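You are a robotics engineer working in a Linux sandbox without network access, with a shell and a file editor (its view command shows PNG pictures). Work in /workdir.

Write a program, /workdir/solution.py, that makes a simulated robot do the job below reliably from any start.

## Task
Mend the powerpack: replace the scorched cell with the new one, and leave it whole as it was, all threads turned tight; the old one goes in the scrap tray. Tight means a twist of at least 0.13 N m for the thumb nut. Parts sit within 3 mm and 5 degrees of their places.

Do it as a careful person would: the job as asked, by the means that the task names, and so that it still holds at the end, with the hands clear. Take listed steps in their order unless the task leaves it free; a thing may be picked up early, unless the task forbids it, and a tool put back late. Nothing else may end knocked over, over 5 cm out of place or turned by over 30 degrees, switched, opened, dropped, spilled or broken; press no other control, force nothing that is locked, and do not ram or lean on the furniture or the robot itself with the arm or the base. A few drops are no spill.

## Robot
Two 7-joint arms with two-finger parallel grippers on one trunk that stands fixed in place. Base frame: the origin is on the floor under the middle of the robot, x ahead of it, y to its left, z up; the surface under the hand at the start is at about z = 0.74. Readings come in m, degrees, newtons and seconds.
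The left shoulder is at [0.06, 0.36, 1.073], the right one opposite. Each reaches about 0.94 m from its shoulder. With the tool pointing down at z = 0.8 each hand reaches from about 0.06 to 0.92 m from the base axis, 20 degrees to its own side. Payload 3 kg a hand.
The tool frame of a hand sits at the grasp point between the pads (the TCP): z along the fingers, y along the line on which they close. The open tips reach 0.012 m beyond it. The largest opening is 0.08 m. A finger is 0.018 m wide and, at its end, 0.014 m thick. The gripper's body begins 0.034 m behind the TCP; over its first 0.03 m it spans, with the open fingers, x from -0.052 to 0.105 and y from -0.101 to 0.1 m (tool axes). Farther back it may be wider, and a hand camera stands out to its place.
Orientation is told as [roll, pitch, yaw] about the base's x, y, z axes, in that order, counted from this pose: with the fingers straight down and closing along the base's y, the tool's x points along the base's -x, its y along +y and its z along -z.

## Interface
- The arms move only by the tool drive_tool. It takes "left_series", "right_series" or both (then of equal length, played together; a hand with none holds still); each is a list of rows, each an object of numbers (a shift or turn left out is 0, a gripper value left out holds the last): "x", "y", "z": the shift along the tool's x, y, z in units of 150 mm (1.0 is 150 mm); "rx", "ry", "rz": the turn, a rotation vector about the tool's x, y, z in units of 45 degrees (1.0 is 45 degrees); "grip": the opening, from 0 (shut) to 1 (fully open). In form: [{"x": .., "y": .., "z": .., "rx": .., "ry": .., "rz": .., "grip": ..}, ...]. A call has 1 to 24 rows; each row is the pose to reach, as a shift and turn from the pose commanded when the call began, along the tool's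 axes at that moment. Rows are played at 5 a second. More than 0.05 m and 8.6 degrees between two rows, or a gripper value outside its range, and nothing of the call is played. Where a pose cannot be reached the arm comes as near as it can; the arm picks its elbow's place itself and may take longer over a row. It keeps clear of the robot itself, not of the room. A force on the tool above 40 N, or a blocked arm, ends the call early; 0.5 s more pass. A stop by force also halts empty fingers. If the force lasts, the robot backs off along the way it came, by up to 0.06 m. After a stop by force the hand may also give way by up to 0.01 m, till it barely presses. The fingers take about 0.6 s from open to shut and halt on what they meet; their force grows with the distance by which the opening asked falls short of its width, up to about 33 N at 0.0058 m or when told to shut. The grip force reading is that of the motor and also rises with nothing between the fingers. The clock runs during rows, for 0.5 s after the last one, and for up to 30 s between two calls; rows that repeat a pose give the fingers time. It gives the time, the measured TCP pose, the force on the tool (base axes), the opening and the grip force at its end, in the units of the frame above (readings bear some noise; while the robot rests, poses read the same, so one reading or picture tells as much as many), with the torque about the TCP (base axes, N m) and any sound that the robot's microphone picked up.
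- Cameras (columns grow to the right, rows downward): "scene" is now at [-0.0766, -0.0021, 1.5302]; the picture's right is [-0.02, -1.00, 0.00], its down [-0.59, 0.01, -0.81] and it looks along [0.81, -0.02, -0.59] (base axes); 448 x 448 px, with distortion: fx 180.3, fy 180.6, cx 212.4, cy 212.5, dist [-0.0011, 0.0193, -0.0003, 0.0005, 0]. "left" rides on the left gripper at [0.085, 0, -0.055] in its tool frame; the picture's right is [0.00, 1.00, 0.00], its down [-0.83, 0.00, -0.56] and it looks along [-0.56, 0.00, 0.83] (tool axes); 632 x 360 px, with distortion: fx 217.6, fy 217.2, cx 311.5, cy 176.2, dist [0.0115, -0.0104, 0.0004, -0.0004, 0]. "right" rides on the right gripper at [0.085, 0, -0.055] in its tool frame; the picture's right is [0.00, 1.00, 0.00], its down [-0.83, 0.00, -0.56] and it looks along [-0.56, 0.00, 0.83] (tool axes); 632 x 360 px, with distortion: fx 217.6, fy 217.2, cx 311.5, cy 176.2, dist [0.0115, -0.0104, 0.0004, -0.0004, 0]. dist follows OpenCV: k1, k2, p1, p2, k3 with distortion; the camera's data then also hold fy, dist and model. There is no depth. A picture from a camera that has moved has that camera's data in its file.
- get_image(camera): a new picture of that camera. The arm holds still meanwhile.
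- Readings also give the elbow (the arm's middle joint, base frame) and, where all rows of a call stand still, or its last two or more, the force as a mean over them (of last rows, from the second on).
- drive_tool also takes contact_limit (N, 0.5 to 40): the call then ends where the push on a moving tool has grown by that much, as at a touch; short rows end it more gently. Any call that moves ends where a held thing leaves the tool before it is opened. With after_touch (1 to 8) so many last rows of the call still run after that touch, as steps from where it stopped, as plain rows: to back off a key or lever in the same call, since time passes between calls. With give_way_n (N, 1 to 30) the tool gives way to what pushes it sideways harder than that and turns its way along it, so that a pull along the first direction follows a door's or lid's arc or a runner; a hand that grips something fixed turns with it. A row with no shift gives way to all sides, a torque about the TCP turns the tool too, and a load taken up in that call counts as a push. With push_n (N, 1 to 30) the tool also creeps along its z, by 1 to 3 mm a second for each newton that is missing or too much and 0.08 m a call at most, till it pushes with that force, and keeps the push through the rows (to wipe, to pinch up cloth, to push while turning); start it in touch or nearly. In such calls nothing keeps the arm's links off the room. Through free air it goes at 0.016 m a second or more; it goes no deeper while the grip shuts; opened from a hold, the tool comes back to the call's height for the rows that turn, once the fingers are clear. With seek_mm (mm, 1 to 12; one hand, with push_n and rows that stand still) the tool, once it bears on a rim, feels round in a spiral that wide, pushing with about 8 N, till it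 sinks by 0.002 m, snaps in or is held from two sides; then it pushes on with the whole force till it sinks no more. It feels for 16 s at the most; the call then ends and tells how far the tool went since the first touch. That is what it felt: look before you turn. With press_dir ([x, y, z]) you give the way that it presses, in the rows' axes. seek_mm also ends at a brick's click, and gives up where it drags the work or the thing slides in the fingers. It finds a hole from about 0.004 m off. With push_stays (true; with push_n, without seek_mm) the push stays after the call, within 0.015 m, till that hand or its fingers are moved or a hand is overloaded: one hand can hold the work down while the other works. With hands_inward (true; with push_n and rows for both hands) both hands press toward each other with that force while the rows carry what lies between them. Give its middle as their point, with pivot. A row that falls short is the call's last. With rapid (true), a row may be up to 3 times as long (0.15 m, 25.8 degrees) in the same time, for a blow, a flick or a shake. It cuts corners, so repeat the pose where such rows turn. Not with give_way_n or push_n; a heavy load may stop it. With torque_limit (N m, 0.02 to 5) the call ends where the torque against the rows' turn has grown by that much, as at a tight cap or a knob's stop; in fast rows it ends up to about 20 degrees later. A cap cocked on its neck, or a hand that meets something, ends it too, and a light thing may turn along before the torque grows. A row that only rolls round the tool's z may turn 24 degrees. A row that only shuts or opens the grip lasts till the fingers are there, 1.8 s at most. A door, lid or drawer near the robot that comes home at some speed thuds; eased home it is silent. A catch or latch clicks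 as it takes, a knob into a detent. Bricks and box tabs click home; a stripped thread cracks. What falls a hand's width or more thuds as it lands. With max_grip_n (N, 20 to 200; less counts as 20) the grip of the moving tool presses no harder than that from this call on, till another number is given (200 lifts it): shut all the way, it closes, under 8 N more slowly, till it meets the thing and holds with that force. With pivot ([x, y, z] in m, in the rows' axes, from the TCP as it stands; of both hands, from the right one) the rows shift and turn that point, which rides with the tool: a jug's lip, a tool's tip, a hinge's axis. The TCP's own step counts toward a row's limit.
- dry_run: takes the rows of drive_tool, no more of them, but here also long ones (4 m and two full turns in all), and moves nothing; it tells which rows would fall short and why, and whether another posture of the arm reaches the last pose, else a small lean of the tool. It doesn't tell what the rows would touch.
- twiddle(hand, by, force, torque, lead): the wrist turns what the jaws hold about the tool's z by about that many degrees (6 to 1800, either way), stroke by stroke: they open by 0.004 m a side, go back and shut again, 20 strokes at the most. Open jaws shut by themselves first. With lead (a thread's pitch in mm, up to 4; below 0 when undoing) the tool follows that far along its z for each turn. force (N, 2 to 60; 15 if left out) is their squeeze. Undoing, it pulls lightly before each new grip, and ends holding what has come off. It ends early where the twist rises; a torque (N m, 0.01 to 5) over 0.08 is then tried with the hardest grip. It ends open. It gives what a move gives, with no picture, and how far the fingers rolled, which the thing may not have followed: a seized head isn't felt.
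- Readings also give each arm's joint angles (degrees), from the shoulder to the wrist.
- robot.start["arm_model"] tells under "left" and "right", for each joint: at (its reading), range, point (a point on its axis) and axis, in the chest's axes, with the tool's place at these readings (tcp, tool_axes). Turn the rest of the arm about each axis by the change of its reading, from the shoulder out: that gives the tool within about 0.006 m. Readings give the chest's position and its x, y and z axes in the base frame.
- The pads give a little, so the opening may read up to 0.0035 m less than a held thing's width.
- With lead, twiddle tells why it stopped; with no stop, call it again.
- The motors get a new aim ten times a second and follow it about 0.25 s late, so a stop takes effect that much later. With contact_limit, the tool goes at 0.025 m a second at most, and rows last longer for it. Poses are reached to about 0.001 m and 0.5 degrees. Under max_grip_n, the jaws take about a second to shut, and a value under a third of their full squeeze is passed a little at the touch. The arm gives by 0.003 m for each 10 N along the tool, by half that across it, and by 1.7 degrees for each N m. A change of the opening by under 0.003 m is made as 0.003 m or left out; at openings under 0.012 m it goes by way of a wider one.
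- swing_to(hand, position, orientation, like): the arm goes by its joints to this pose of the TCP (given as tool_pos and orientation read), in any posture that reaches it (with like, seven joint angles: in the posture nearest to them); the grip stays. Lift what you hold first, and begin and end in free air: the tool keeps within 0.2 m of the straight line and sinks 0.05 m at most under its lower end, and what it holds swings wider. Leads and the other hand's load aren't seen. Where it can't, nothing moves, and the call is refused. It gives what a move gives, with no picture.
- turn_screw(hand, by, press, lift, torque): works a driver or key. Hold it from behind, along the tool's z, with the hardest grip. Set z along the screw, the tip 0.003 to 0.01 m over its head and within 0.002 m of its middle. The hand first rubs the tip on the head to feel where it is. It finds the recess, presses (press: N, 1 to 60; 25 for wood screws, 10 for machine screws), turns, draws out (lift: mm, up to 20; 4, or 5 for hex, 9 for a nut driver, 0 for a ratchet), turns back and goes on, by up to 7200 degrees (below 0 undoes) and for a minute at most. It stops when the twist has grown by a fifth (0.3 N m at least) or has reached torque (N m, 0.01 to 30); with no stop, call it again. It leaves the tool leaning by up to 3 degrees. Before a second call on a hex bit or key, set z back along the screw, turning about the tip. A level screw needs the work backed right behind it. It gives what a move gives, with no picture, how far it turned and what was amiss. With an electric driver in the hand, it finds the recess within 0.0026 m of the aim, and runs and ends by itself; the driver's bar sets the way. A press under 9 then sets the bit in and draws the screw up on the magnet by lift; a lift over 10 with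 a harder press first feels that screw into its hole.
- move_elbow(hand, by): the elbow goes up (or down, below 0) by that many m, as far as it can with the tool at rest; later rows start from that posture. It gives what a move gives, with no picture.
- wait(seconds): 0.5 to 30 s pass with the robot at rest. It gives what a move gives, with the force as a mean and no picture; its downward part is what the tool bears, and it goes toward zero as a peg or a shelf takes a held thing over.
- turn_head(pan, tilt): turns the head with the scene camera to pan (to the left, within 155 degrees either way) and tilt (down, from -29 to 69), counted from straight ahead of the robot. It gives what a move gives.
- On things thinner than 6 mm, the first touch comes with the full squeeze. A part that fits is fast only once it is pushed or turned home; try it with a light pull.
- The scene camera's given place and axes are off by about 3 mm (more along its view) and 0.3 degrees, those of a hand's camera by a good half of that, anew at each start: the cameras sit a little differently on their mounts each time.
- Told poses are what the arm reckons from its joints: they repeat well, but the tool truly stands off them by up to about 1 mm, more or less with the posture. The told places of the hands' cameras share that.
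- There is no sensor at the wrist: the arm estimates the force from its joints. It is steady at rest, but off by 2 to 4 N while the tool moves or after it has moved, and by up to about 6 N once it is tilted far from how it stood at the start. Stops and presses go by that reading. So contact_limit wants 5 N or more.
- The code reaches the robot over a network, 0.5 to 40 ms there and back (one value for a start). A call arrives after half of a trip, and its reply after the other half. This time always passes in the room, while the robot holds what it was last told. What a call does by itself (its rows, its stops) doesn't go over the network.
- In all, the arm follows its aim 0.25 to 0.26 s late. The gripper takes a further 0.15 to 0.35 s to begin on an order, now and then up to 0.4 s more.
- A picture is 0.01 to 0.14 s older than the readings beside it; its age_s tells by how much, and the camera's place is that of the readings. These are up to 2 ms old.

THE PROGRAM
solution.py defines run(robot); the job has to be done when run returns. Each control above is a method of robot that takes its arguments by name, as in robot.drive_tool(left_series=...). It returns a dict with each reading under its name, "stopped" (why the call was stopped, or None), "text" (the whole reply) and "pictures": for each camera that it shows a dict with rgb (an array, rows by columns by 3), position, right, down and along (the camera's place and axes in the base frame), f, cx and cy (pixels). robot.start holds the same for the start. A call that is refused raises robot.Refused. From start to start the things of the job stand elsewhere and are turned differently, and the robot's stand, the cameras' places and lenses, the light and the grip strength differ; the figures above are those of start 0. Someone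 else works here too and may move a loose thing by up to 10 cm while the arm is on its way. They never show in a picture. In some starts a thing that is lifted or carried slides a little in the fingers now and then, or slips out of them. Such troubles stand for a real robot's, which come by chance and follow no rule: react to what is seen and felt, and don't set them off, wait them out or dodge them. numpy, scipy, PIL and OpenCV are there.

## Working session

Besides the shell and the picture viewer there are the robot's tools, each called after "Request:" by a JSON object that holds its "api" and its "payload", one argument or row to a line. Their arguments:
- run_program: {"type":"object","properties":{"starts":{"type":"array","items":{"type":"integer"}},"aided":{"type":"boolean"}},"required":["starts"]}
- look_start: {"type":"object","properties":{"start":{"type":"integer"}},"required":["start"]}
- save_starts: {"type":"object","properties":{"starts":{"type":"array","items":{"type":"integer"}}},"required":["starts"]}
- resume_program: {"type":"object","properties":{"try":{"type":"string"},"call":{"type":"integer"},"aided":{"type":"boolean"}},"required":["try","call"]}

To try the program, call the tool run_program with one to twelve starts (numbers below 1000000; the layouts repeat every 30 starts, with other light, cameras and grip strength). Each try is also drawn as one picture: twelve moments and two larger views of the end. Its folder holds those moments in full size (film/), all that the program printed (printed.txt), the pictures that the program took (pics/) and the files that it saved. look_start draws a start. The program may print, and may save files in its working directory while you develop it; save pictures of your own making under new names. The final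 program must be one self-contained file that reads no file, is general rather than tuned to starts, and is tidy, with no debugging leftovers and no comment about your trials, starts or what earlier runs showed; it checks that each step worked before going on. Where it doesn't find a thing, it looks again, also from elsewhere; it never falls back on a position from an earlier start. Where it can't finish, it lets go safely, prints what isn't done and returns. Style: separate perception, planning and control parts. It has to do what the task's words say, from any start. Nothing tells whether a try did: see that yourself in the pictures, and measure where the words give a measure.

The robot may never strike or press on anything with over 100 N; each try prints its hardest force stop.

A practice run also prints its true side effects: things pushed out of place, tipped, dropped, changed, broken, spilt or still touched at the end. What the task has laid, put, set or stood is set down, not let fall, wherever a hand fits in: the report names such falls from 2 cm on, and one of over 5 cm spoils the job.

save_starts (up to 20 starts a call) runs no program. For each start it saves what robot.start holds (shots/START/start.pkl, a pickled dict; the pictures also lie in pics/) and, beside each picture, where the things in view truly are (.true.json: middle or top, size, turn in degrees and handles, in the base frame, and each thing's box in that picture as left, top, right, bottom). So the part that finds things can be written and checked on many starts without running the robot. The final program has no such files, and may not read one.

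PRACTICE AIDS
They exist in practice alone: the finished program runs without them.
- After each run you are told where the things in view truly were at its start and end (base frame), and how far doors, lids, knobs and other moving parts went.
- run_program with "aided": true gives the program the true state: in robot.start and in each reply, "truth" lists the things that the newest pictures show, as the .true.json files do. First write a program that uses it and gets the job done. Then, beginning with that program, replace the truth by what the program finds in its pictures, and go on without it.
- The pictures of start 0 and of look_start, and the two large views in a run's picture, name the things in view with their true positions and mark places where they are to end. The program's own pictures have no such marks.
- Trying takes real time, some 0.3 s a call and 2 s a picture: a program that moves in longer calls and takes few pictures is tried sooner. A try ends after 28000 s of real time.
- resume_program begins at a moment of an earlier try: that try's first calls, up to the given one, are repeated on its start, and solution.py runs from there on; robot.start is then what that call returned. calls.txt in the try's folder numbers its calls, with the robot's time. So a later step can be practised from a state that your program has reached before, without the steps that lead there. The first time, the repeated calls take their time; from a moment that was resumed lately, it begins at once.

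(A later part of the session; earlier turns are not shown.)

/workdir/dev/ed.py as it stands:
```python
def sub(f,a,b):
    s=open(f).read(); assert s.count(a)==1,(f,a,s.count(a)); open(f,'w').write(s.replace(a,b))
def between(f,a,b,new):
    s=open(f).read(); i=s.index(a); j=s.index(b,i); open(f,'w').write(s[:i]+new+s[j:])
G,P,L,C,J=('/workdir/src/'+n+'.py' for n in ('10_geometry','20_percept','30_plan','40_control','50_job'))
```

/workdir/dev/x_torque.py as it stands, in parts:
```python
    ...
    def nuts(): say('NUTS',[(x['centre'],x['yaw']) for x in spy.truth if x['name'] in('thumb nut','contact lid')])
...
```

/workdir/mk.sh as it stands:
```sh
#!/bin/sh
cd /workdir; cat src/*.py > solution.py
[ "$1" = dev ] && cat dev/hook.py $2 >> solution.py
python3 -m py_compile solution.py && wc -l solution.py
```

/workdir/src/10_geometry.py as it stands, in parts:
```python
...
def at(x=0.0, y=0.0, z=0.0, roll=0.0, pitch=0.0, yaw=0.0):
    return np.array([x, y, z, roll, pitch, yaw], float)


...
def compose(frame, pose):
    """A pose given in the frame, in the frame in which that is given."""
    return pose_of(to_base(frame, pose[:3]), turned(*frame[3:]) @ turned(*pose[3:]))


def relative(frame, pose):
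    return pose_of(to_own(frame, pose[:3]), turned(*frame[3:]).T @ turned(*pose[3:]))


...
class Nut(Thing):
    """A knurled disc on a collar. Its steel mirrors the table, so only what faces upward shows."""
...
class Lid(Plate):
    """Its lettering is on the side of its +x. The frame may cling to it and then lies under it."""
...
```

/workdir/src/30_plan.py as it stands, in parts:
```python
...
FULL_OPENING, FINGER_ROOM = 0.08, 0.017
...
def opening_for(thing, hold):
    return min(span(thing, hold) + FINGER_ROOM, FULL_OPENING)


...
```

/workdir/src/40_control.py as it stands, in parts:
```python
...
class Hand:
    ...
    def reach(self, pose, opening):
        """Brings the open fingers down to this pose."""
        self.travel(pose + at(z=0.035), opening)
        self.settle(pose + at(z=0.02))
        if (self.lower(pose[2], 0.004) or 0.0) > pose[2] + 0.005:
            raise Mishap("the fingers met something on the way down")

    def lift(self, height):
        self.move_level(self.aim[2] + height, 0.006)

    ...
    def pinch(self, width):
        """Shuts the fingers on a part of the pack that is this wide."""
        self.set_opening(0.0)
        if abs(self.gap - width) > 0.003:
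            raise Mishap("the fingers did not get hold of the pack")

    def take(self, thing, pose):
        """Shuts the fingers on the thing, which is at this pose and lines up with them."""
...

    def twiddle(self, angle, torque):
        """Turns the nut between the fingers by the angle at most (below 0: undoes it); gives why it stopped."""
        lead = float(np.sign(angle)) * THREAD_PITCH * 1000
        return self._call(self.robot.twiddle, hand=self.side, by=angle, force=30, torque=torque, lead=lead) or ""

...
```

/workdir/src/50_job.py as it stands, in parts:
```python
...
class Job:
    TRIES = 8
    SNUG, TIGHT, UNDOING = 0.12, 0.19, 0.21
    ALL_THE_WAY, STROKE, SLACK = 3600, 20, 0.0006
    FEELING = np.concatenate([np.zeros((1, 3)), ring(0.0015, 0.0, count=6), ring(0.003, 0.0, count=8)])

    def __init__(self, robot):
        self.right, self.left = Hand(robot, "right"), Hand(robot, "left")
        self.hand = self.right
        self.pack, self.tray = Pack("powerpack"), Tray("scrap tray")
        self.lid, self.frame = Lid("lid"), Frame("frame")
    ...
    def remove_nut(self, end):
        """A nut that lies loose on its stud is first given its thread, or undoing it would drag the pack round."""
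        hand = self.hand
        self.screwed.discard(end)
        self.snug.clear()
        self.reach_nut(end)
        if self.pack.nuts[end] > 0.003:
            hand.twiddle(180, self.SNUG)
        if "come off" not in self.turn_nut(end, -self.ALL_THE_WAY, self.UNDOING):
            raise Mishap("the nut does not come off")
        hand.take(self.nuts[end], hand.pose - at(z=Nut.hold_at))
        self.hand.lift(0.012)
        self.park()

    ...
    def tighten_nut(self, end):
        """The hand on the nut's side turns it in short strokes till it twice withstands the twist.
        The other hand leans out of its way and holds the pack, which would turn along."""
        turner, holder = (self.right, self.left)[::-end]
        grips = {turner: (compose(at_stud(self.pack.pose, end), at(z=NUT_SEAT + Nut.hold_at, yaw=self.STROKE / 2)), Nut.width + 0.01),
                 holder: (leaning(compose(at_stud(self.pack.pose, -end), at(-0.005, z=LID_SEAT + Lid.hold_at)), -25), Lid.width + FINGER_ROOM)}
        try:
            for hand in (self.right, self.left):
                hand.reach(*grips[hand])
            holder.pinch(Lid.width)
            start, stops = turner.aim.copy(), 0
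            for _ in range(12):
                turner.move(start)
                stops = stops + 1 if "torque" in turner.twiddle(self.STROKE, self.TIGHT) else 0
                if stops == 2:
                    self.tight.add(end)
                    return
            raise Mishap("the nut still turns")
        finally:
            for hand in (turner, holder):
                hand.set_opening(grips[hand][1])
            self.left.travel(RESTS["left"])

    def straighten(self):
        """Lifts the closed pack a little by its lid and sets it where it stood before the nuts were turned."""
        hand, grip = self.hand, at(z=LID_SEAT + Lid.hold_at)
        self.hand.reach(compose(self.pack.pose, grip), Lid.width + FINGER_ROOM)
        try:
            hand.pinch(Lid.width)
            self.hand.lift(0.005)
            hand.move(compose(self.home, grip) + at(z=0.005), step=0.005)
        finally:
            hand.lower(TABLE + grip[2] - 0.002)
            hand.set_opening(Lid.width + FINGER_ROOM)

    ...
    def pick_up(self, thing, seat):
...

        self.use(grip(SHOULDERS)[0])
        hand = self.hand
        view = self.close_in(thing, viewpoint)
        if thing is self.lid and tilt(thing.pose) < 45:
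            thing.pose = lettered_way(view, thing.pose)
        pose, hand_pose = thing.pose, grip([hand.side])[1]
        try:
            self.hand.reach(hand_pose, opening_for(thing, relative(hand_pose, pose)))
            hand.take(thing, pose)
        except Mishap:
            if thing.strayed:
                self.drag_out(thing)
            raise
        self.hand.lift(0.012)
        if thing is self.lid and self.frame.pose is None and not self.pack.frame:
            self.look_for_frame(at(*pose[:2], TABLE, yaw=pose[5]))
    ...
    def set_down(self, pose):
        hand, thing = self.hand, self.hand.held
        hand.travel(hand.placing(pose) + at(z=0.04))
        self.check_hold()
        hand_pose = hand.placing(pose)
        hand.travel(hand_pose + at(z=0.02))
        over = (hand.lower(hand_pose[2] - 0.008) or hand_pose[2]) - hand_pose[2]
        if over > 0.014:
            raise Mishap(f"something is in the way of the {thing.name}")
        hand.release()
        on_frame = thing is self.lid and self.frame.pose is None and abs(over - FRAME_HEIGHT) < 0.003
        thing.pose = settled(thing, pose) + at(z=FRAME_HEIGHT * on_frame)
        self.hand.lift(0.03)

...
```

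Request:
{"api": "run_program", "payload": {
  "starts": [7,0,61,72,83,94],
  "aided": true
}}

```text
start 7: the program ran to its end; ended at 460 s after 167 calls; force stops 0; side effects: none; picture: runs/051_start7/film.png
truly, at the start (base frame, m): cell frame middle [0.613, 0.005, 0.81], turned -90.0 degrees; contact lid middle [0.613, 0.005, 0.822], turned -90.0 degrees; battery cell middle [0.613, 0.039, 0.781], turned -90.0 degrees; battery cell middle [0.613, 0.016, 0.781], turned -90.0 degrees; new cell middle [0.723, 0.049, 0.773], turned -110.0 degrees; battery cell middle [0.613, -0.029, 0.781], turned -90.0 degrees; thumb nut middle [0.613, 0.068, 0.836], turned -90.0 degrees; thumb nut middle [0.613, -0.058, 0.836], turned -90.0 degrees; scorched cell middle [0.613, -0.006, 0.781], turned -90.0 degrees; scrap tray top [0.635, -0.145, 0.744], turned -90.0 degrees; swab tube middle [0.52, -0.244, 0.785], turned -90.0 degrees; lens fluid bottle middle [0.53, -0.297, 0.774], turned -90.0 degrees; scrap tray middle [0.635, -0.145, 0.752], turned -90.0 degrees; cleaning caddy middle [0.533, -0.322, 0.752], turned -90.0 degrees; red lens brush middle [0.43, -0.262, 0.788], turned -90.0 degrees; putty pot middle [0.525, -0.367, 0.769], turned -90.0 degrees
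truly, at the end (base frame, m): cell frame middle [0.614, 0.005, 0.81], turned -90.0 degrees; contact lid middle [0.614, 0.005, 0.822], turned -90.0 degrees; battery cell middle [0.614, 0.039, 0.781], turned -90.0 degrees; battery cell middle [0.614, 0.016, 0.781], turned -90.0 degrees; new cell middle [0.723, 0.049, 0.773], turned -110.0 degrees; battery cell middle [0.614, -0.029, 0.781], turned -90.0 degrees; thumb nut middle [0.614, 0.068, 0.836], turned -143.0 degrees; thumb nut middle [0.614, -0.058, 0.836], turned 130.0 degrees; scorched cell middle [0.614, -0.006, 0.781], turned -90.0 degrees; scrap tray top [0.635, -0.145, 0.744], turned -90.0 degrees; screen spray middle [0.44, -0.394, 0.795], turned -90.0 degrees; air blower middle [0.435, -0.327, 0.798], turned -90.0 degrees; putty pot middle [0.525, -0.367, 0.769], turned -90.0 degrees; red lens brush middle [0.43, -0.262, 0.788], turned -90.0 degrees; lens fluid bottle middle [0.53, -0.297, 0.774], turned -90.0 degrees; swab tube middle [0.52, -0.244, 0.785], turned -90.0 degrees

start 0: the program ran to its end; ended at 456 s after 164 calls; force stops 0; side effects: none; picture: runs/051_start0/film.png
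truly, at the start (base frame, m): cell frame middle [0.613, -0.095, 0.81], turned -90.0 degrees; contact lid middle [0.613, -0.095, 0.822], turned -90.0 degrees; new cell middle [0.534, -0.098, 0.773], turned 146.0 degrees; thumb nut middle [0.613, -0.032, 0.836], turned -90.0 degrees; thumb nut middle [0.613, -0.158, 0.836], turned -90.0 degrees; scrap tray top [0.528, 0.032, 0.744], turned 3.0 degrees; grey keycap middle [0.696, 0.142, 0.745], turned -97.0 degrees; orange keycap middle [0.644, 0.142, 0.745], turned -90.0 degrees; orange keycap middle [0.696, 0.19, 0.745], turned -97.0 degrees; grey keycap middle [0.644, 0.19, 0.745], turned -90.0 degrees; cell stand middle [0.613, 0.055, 0.751], turned -90.0 degrees; teal keycap middle [0.696, 0.238, 0.745], turned -83.0 degrees; black knob middle [0.775, 0.205, 0.748], turned -90.0 degrees; teal keycap middle [0.644, 0.238, 0.745], turned -83.0 degrees; swab tube middle [0.52, -0.344, 0.785], turned -90.0 degrees; lens fluid bottle middle [0.53, -0.397, 0.774], turned -90.0 degrees
truly, at the end (base frame, m): cell frame middle [0.613, -0.095, 0.81], turned -91.0 degrees; contact lid middle [0.613, -0.095, 0.822], turned -91.0 degrees; battery cell middle [0.613, -0.061, 0.781], turned -91.0 degrees; battery cell middle [0.613, -0.083, 0.781], turned -91.0 degrees; new cell middle [0.534, -0.098, 0.773], turned 146.0 degrees; battery cell middle [0.612, -0.128, 0.781], turned -91.0 degrees; thumb nut middle [0.613, -0.032, 0.836], turned -136.0 degrees; thumb nut middle [0.612, -0.158, 0.836], turned 135.0 degrees; scorched cell middle [0.612, -0.106, 0.781], turned -91.0 degrees; scrap tray top [0.528, 0.032, 0.744], turned 3.0 degrees; screen spray middle [0.44, -0.494, 0.795], turned -90.0 degrees; air blower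 middle [0.435, -0.427, 0.798], turned -90.0 degrees; red lens brush middle [0.43, -0.362, 0.788], turned -90.0 degrees; putty pot middle [0.525, -0.467, 0.769], turned -90.0 degrees; swab tube middle [0.52, -0.344, 0.785], turned -90.0 degrees; lens fluid bottle middle [0.53, -0.397, 0.774], turned -90.0 degrees

start 61: the program ran to its end; ended at 479 s after 166 calls; force stops 0; side effects: none; picture: runs/051_start61/film.png
truly, at the start (base frame, m): cell frame middle [0.563, -0.045, 0.81], turned -90.0 degrees; contact lid middle [0.563, -0.045, 0.822], turned -90.0 degrees; battery cell middle [0.563, -0.011, 0.781], turned -90.0 degrees; battery cell middle [0.563, -0.034, 0.781], turned -90.0 degrees; new cell middle [0.443, 0.103, 0.773], turned 100.0 degrees; battery cell middle [0.563, -0.079, 0.781], turned -90.0 degrees; thumb nut middle [0.563, 0.018, 0.836], turned -90.0 degrees; thumb nut middle [0.563, -0.108, 0.836], turned -90.0 degrees; scorched cell middle [0.563, -0.056, 0.781], turned -90.0 degrees; scrap tray top [0.585, -0.195, 0.744], turned -90.0 degrees; cell stand middle [0.563, 0.105, 0.751], turned -90.0 degrees; swab tube middle [0.47, -0.294, 0.785], turned -90.0 degrees; orange keycap middle [0.594, 0.192, 0.745], turned -90.0 degrees; lens fluid bottle middle [0.48, -0.347, 0.774], turned -90.0 degrees; scrap tray middle [0.585, -0.195, 0.752], turned -90.0 degrees; grey keycap middle [0.594, 0.24, 0.745], turned -90.0 degrees
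truly, at the end (base frame, m): cell frame middle [0.562, -0.045, 0.81], turned -90.0 degrees; contact lid middle [0.562, -0.045, 0.822], turned -90.0 degrees; battery cell middle [0.562, -0.011, 0.781], turned -90.0 degrees; battery cell middle [0.562, -0.033, 0.781], turned -90.0 degrees; new cell middle [0.443, 0.103, 0.773], turned 100.0 degrees; battery cell middle [0.562, -0.078, 0.781], turned -90.0 degrees; thumb nut middle [0.563, 0.018, 0.836], turned -145.0 degrees; thumb nut middle [0.562, -0.108, 0.836], turned 126.0 degrees; scorched cell middle [0.562, -0.056, 0.781], turned -90.0 degrees; scrap tray top [0.585, -0.195, 0.744], turned -90.0 degrees; screen spray middle [0.39, -0.444, 0.795], turned -90.0 degrees; air blower middle [0.385, -0.377, 0.798], turned -90.0 degrees; putty pot middle [0.475, -0.417, 0.769], turned -90.0 degrees; red lens brush middle [0.38, -0.312, 0.788], turned -90.0 degrees; lens fluid bottle middle [0.48, -0.347, 0.774], turned -90.0 degrees; swab tube middle [0.47, -0.294, 0.785], turned -90.0 degrees

start 72: the program ran to its end; ended at 436 s after 166 calls; force stops 0; side effects: none; picture: runs/051_start72/film.png
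truly, at the start (base frame, m): contact lid middle [0.563, -0.045, 0.822], turned -90.0 degrees; new cell middle [0.555, 0.187, 0.773], turned 158.0 degrees; thumb nut middle [0.563, 0.018, 0.836], turned -90.0 degrees; thumb nut middle [0.563, -0.108, 0.836], turned -90.0 degrees; scrap tray top [0.656, -0.09, 0.744], turned -8.0 degrees; swab tube middle [0.47, -0.294, 0.785], turned -90.0 degrees; powerpack base middle [0.563, -0.045, 0.79], turned -90.0 degrees; red lens brush middle [0.38, -0.312, 0.788], turned -90.0 degrees; lens fluid bottle middle [0.48, -0.347, 0.774], turned -90.0 degrees; scrap tray middle [0.656, -0.09, 0.752], turned -8.0 degrees; grey keycap middle [0.646, 0.192, 0.745], turned -97.0 degrees; orange keycap middle [0.646, 0.24, 0.745], turned -97.0 degrees; orange keycap middle [0.594, 0.192, 0.745], turned -90.0 degrees; grey keycap middle [0.594, 0.24, 0.745], turned -90.0 degrees; air blower middle [0.385, -0.377, 0.798], turned -90.0 degrees; teal keycap middle [0.646, 0.288, 0.745], turned -83.0 degrees
truly, at the end (base frame, m): cell frame middle [0.562, -0.044, 0.81], turned -89.0 degrees; contact lid middle [0.562, -0.045, 0.822], turned -89.0 degrees; battery cell middle [0.562, -0.011, 0.781], turned -89.0 degrees; battery cell middle [0.562, -0.033, 0.781], turned -89.0 degrees; new cell middle [0.555, 0.187, 0.773], turned 158.0 degrees; battery cell middle [0.563, -0.078, 0.781], turned -89.0 degrees; thumb nut middle [0.562, 0.019, 0.836], turned -142.0 degrees; thumb nut middle [0.563, -0.107, 0.836], turned 151.0 degrees; scorched cell middle [0.562, -0.056, 0.781], turned -89.0 degrees; scrap tray top [0.656, -0.09, 0.744], turned -8.0 degrees; screen spray middle [0.39, -0.444, 0.795], turned -90.0 degrees; air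 blower middle [0.385, -0.377, 0.798], turned -90.0 degrees; putty pot middle [0.475, -0.417, 0.769], turned -90.0 degrees; red lens brush middle [0.38, -0.312, 0.788], turned -90.0 degrees; lens fluid bottle middle [0.48, -0.347, 0.774], turned -90.0 degrees; swab tube middle [0.47, -0.294, 0.785], turned -90.0 degrees

start 83: the program ran to its end; ended at 468 s after 162 calls; force stops 0; side effects: none; picture: runs/051_start83/film.png
truly, at the start (base frame, m): cell frame middle [0.563, 0.105, 0.81], turned -90.0 degrees; contact lid middle [0.563, 0.105, 0.822], turned -90.0 degrees; battery cell middle [0.563, 0.139, 0.781], turned -90.0 degrees; battery cell middle [0.563, 0.116, 0.781], turned -90.0 degrees; new cell middle [0.466, 0.157, 0.773], turned -65.0 degrees; battery cell middle [0.563, 0.071, 0.781], turned -90.0 degrees; thumb nut middle [0.563, 0.168, 0.836], turned -90.0 degrees; thumb nut middle [0.563, 0.042, 0.836], turned -90.0 degrees; scorched cell middle [0.563, 0.094, 0.781], turned -90.0 degrees; scrap tray top [0.612, -0.035, 0.744], turned -77.0 degrees; swab tube middle [0.47, -0.144, 0.785], turned -90.0 degrees; grey keycap middle [0.593, 0.39, 0.745], turned -90.0 degrees; orange keycap middle [0.593, 0.342, 0.745], turned -90.0 degrees; red lens brush middle [0.38, -0.162, 0.788], turned -90.0 degrees; teal keycap middle [0.593, 0.438, 0.745], turned -83.0 degrees; orange keycap middle [0.646, 0.39, 0.745], turned -97.0 degrees
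truly, at the end (base frame, m): cell frame middle [0.563, 0.105, 0.81], turned -90.0 degrees; contact lid middle [0.563, 0.105, 0.822], turned -90.0 degrees; battery cell middle [0.563, 0.139, 0.781], turned -90.0 degrees; battery cell middle [0.563, 0.117, 0.781], turned -90.0 degrees; new cell middle [0.466, 0.157, 0.773], turned -65.0 degrees; battery cell middle [0.563, 0.071, 0.781], turned -90.0 degrees; thumb nut middle [0.563, 0.168, 0.836], turned -147.0 degrees; thumb nut middle [0.563, 0.042, 0.836], turned 135.0 degrees; scorched cell middle [0.563, 0.094, 0.781], turned -90.0 degrees; scrap tray top [0.612, -0.035, 0.744], turned -77.0 degrees; screen spray middle [0.39, -0.294, 0.795], turned -90.0 degrees; putty pot middle [0.475, -0.267, 0.769], turned -90.0 degrees; air blower middle [0.385, -0.227, 0.798], turned -90.0 degrees; keypad base middle [0.595, 0.59, 0.755], turned -90.0 degrees

start 94: the program ran to its end; ended at 456 s after 165 calls; force stops 0; side effects: none; picture: runs/051_start94/film.png
truly, at the start (base frame, m): cell frame middle [0.613, 0.005, 0.81], turned -90.0 degrees; contact lid middle [0.613, 0.005, 0.822], turned -90.0 degrees; battery cell middle [0.613, 0.039, 0.781], turned -90.0 degrees; battery cell middle [0.613, 0.017, 0.781], turned -90.0 degrees; new cell middle [0.448, 0.121, 0.773], turned 37.0 degrees; battery cell middle [0.613, -0.029, 0.781], turned -90.0 degrees; thumb nut middle [0.613, 0.068, 0.836], turned -90.0 degrees; thumb nut middle [0.613, -0.058, 0.836], turned -90.0 degrees; scorched cell middle [0.613, -0.006, 0.781], turned -90.0 degrees; scrap tray top [0.614, -0.144, 0.744], turned -107.0 degrees; cell stand middle [0.613, 0.155, 0.751], turned -90.0 degrees; orange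 keycap middle [0.644, 0.242, 0.745], turned -90.0 degrees; grey keycap middle [0.643, 0.29, 0.745], turned -90.0 degrees; swab tube middle [0.52, -0.244, 0.785], turned -90.0 degrees; powerpack base middle [0.613, 0.005, 0.79], turned -90.0 degrees; grey keycap middle [0.696, 0.242, 0.745], turned -97.0 degrees
truly, at the end (base frame, m): cell frame middle [0.613, 0.005, 0.81], turned -90.0 degrees; contact lid middle [0.613, 0.005, 0.822], turned -90.0 degrees; battery cell middle [0.612, 0.039, 0.781], turned -90.0 degrees; battery cell middle [0.612, 0.017, 0.781], turned -89.0 degrees; new cell middle [0.448, 0.121, 0.773], turned 37.0 degrees; battery cell middle [0.613, -0.028, 0.781], turned -90.0 degrees; thumb nut middle [0.612, 0.068, 0.836], turned -135.0 degrees; thumb nut middle [0.613, -0.058, 0.836], turned 154.0 degrees; scorched cell middle [0.613, -0.006, 0.781], turned -90.0 degrees; scrap tray top [0.614, -0.144, 0.744], turned -107.0 degrees; screen spray middle [0.44, -0.394, 0.795], turned -90.0 degrees; air blower middle [0.435, -0.327, 0.798], turned -90.0 degrees; putty pot middle [0.525, -0.367, 0.769], turned -90.0 degrees; red lens brush middle [0.43, -0.262, 0.788], turned -90.0 degrees; lens fluid bottle middle [0.53, -0.297, 0.774], turned -90.0 degrees; swab tube middle [0.52, -0.244, 0.785], turned -90.0 degrees
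```

```bash
cd /workdir; for r in runs/051_*; do echo $r; grep -h "SEQ\|grip \|close look\|PRINT\|crack" $r/trace.txt; done; grep -h "#.*twiddle" runs/051_start7/trace.txt | head -16
```

```text
runs/051_start0
  64.1 close look True [613.2 -95.5 740.0 | 0.0 0.0 90.0]
  92.2 grip 33.5
 248.8 SEQ -1 0.19:20>21 0.19:20>41 0.19:20>56 0.19:S11>74 0.19:S2>78 0.19:S2>82 0.19:20>87 0.26:S2>101 0.26:S1>106 0.26:S2>110 0.26:S7>122 0.4:20>132 0.4:20>133 0.4:20>135
 285.5 grip 32.9
 435.8 SEQ 1 0.19:S1>6 0.19:S2>11 0.19:S2>11 0.19:S1>12 0.19:S2>13 0.19:S2>14 0.19:S2>15 0.26:20>24 0.26:20>26 0.26:20>34 0.26:S2>41 0.4:20>46 0.4:20>46 0.4:20>46
runs/051_start61
  66.2 close look True [563.0 -45.3 740.0 | 0.0 0.0 89.9]
  96.2 grip 42.3
 257.8 SEQ -1 0.19:20>20 0.19:20>40 0.19:20>58 0.19:S12>81 0.19:S2>83 0.19:S1>94 0.19:S1>98 0.26:S2>115 0.26:S2>124 0.26:S1>128 0.26:S1>130 0.4:20>141 0.4:20>142 0.4:20>144
 293.6 grip 42.0
 458.8 SEQ 1 0.19:S0>6 0.19:S1>11 0.19:S2>18 0.19:S2>18 0.19:S2>17 0.19:S2>17 0.19:S2>17 0.26:20>25 0.26:S1>40 0.26:S2>41 0.26:S2>43 0.4:20>52 0.4:20>53 0.4:20>55
runs/051_start7
  65.6 close look True [613.4 5.2 740.0 | 0.0 0.0 90.1]
  95.4 grip 43.0
 248.2 SEQ -1 0.19:20>20 0.19:20>40 0.19:20>56 0.19:S12>86 0.19:S1>96 0.19:S1>105 0.19:S2>106 0.26:S11>117 0.26:S2>126 0.26:S2>130 0.26:S2>133 0.4:20>137 0.4:20>139 0.4:20>141
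 284.4 grip 42.9
 440.5 SEQ 1 0.19:S0>6 0.19:S2>9 0.19:S2>10 0.19:S2>10 0.19:S2>11 0.19:S2>12 0.19:S2>11 0.26:20>23 0.26:20>25 0.26:S2>35 0.26:S2>44 0.4:20>50 0.4:20>52 0.4:20>53
runs/051_start72
  63.0 close look True [562.8 -44.8 740.0 | 0.0 0.0 90.5]
  92.9 grip 42.2
 226.2 SEQ -1 0.19:20>20 0.19:20>39 0.19:20>56 0.19:20>76 0.19:S2>82 0.19:S1>82 0.19:S1>83 0.26:20>89 0.26:S2>100 0.26:S11>114 0.26:20>115 0.4:20>116 0.4:20>117 0.4:20>119
 262.0 grip 41.9
 416.8 SEQ 1 0.19:20>19 0.19:S2>21 0.19:S11>15 0.19:S2>17 0.19:S2>17 0.19:S2>18 0.19:S2>20 0.26:20>23 0.26:20>26 0.26:S1>39 0.26:S2>44 0.4:20>45 0.4:20>50 0.4:20>52
runs/051_start83
  72.6 close look True [562.9 104.9 740.0 | 0.0 0.0 89.9]
 101.1 grip 43.8
 251.9 SEQ -1 0.19:20>20 0.19:20>40 0.19:20>58 0.19:20>78 0.19:S2>83 0.19:S1>93 0.19:S0>96 0.26:S1>103 0.26:S2>105 0.26:S2>107 0.26:S1>108 0.4:20>114 0.4:20>127 0.4:S2>135
 284.6 grip 43.6
 447.6 SEQ 1 0.19:S0>4 0.19:S1>10 0.19:S2>11 0.19:S1>12 0.19:S2>13 0.19:S2>14 0.19:S2>14 0.26:20>25 0.26:S2>39 0.26:S2>40 0.26:S1>41 0.4:20>52 0.4:20>54 0.4:20>57
runs/051_start94
  65.7 close look True [612.7 4.8 740.0 | 0.0 0.0 90.4]
  95.5 grip 43.9
 243.6 SEQ -1 0.19:20>20 0.19:20>40 0.19:20>56 0.19:S2>85 0.19:S0>93 0.19:S2>97 0.19:S2>96 0.26:S2>107 0.26:S2>110 0.26:S2>113 0.26:20>114 0.4:20>115 0.4:20>116 0.4:20>117
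 277.8 grip 44.1
 436.2 SEQ 1 0.19:20>20 0.19:S2>22 0.19:S12>21 0.19:20>24 0.19:S1>35 0.19:S2>37 0.19:S2>38 0.26:S2>42 0.26:S2>44 0.26:S2>45 0.26:S2>45 0.4:20>45 0.4:20>45 0.4:20>45
 101.7   #53 twiddle 20 0.19 -> 20.0 [0.613, -0.0575, 0.8439] [0.0, -0.1, 80.0] None
 108.2   #56 twiddle 20 0.19 -> 20.0 [0.6139, -0.0573, 0.8443] [-0.1, 0.1, 80.2] None
 114.7   #59 twiddle 20 0.19 -> 20.0 [0.6138, -0.057, 0.8436] [-0.1, 0.0, 80.5] None
 130.7   #62 twiddle 20 0.19 -> 12.0 [0.6141, -0.0571, 0.8444] [0.3, 0.0, 73.3] the twist at the wrist rose to the torque asked for
 144.6   #65 twiddle 20 0.19 -> 1.0 [0.6142, -0.0578, 0.8442] [0.2, 0.2, 98.1] the twist at the wrist rose to the torque asked for
 158.1   #68 twiddle 20 0.19 -> 1.0 [0.6132, -0.0573, 0.8443] [0.1, 0.0, 89.4] the twist at the wrist rose to the torque asked for
 171.9   #71 twiddle 20 0.19 -> 2.0 [0.614, -0.0579, 0.8441] [0.0, 0.0, 88.5] the twist at the wrist rose to the torque asked for
 187.3   #74 twiddle 20 0.26 -> 11.0 [0.6136, -0.0567, 0.8441] [-0.1, -0.2, 75.0] the twist at the wrist rose to the torque asked for
 201.3   #77 twiddle 20 0.26 -> 2.0 [0.6135, -0.0578, 0.8435] [-0.1, -0.1, 95.5] the twist at the wrist rose to the torque asked for
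 214.7   #80 twiddle 20 0.26 -> 2.0 [0.614, -0.0577, 0.8436] [-0.1, -0.2, 94.0] the twist at the wrist rose to the torque asked for
 228.3   #83 twiddle 20 0.26 -> 2.0 [0.6136, -0.0585, 0.8438] [-0.1, -0.2, 91.0] the twist at the wrist rose to the torque asked for
 234.6   #86 twiddle 20 0.4 -> 20.0 [0.6135, -0.0568, 0.8436] [-0.1, 0.0, 80.2] None
 241.1   #89 twiddle 20 0.4 -> 20.0 [0.6138, -0.0573, 0.8451] [0.2, -0.2, 80.4] None
 248.2   #92 twiddle 20 0.4 -> 20.0 [0.6139, -0.0574, 0.8438] [0.0, 0.2, 80.0] None
 297.6   #117 twiddle 20 0.19 -> 0.0 [0.6136, 0.0677, 0.8441] [0.0, 0.0, -82.1] the twist at the wrist rose to the torque asked for
 311.6   #120 twiddle 20 0.19 -> 2.0 [0.6136, 0.0677, 0.8441] [0.0, 0.1, -83.9] the twist at the wrist rose to the torque asked for
```

```bash
cd /workdir/dev; cat > e3.py <<'EOF'
from ed import *
sub(C,'''    def twiddle(self, angle, torque):''','''    def twiddle(self, angle, torque, squeeze=30):''')
sub(C,'''by=angle, force=30, torque''','''by=angle, force=squeeze, torque''')
sub(J,'''SNUG, TIGHT, UNDOING = 0.12, 0.19, 0.21''','''SNUG, TIGHT, UNDOING = 0.12, 0.20, 0.21''')
sub(J,'''                stops = stops + 1 if "torque" in turner.twiddle(self.STROKE, self.TIGHT) else 0
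''','''                stops += "torque" in turner.twiddle(self.STROKE, self.TIGHT, squeeze=60)
''')
sub(J,'''        hand.take(self.nuts[end], hand.pose - at(z=Nut.hold_at))
        self.hand.lift(0.012)''','''        hand.take(self.nuts[end], hand.pose - at(z=Nut.hold_at))
        hand.lift(0.012)''')
sub(J,'''        self.hand.reach(compose(self.pack.pose, grip), Lid.width + FINGER_ROOM)
        try:
            hand.pinch(Lid.width)
            self.hand.lift(0.005)''','''        hand.reach(compose(self.pack.pose, grip), Lid.width + FINGER_ROOM)
        try:
            hand.pinch(Lid.width)
            hand.lift(0.005)''')
sub(J,'''            self.hand.reach(hand_pose, opening_for(thing, relative(hand_pose, pose)))''','''            hand.reach(hand_pose, opening_for(thing, relative(hand_pose, pose)))''')
sub(J,'''            raise
        self.hand.lift(0.012)''','''            raise
        hand.lift(0.012)''')
sub(J,'''FRAME_HEIGHT * on_frame)
        self.hand.lift(0.03)''','''FRAME_HEIGHT * on_frame)
        hand.lift(0.03)''')
EOF
python3 e3.py; cd ..; ./mk.sh dev; cat brief.sh
```

```text
1871 solution.py
#!/bin/sh
# brief.sh runs... : condensed traces
for r in "$@"; do echo "== $r"; grep -E "${PAT:-PRINT|STOP|DROP|LANDED|False|SLID|search|Error|not free}" $r/trace.txt | sed -E 's/drive_tool stopped in row [0-9]+ \((right|left) hand\): //; s/; the commanded pose is now[a-z ]*//; s/\.0\b//g; s/  +/ /g; s/thumb //; s/While trying to //' | cut -c1-${W:-170} | head -${N:-30}; done
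```

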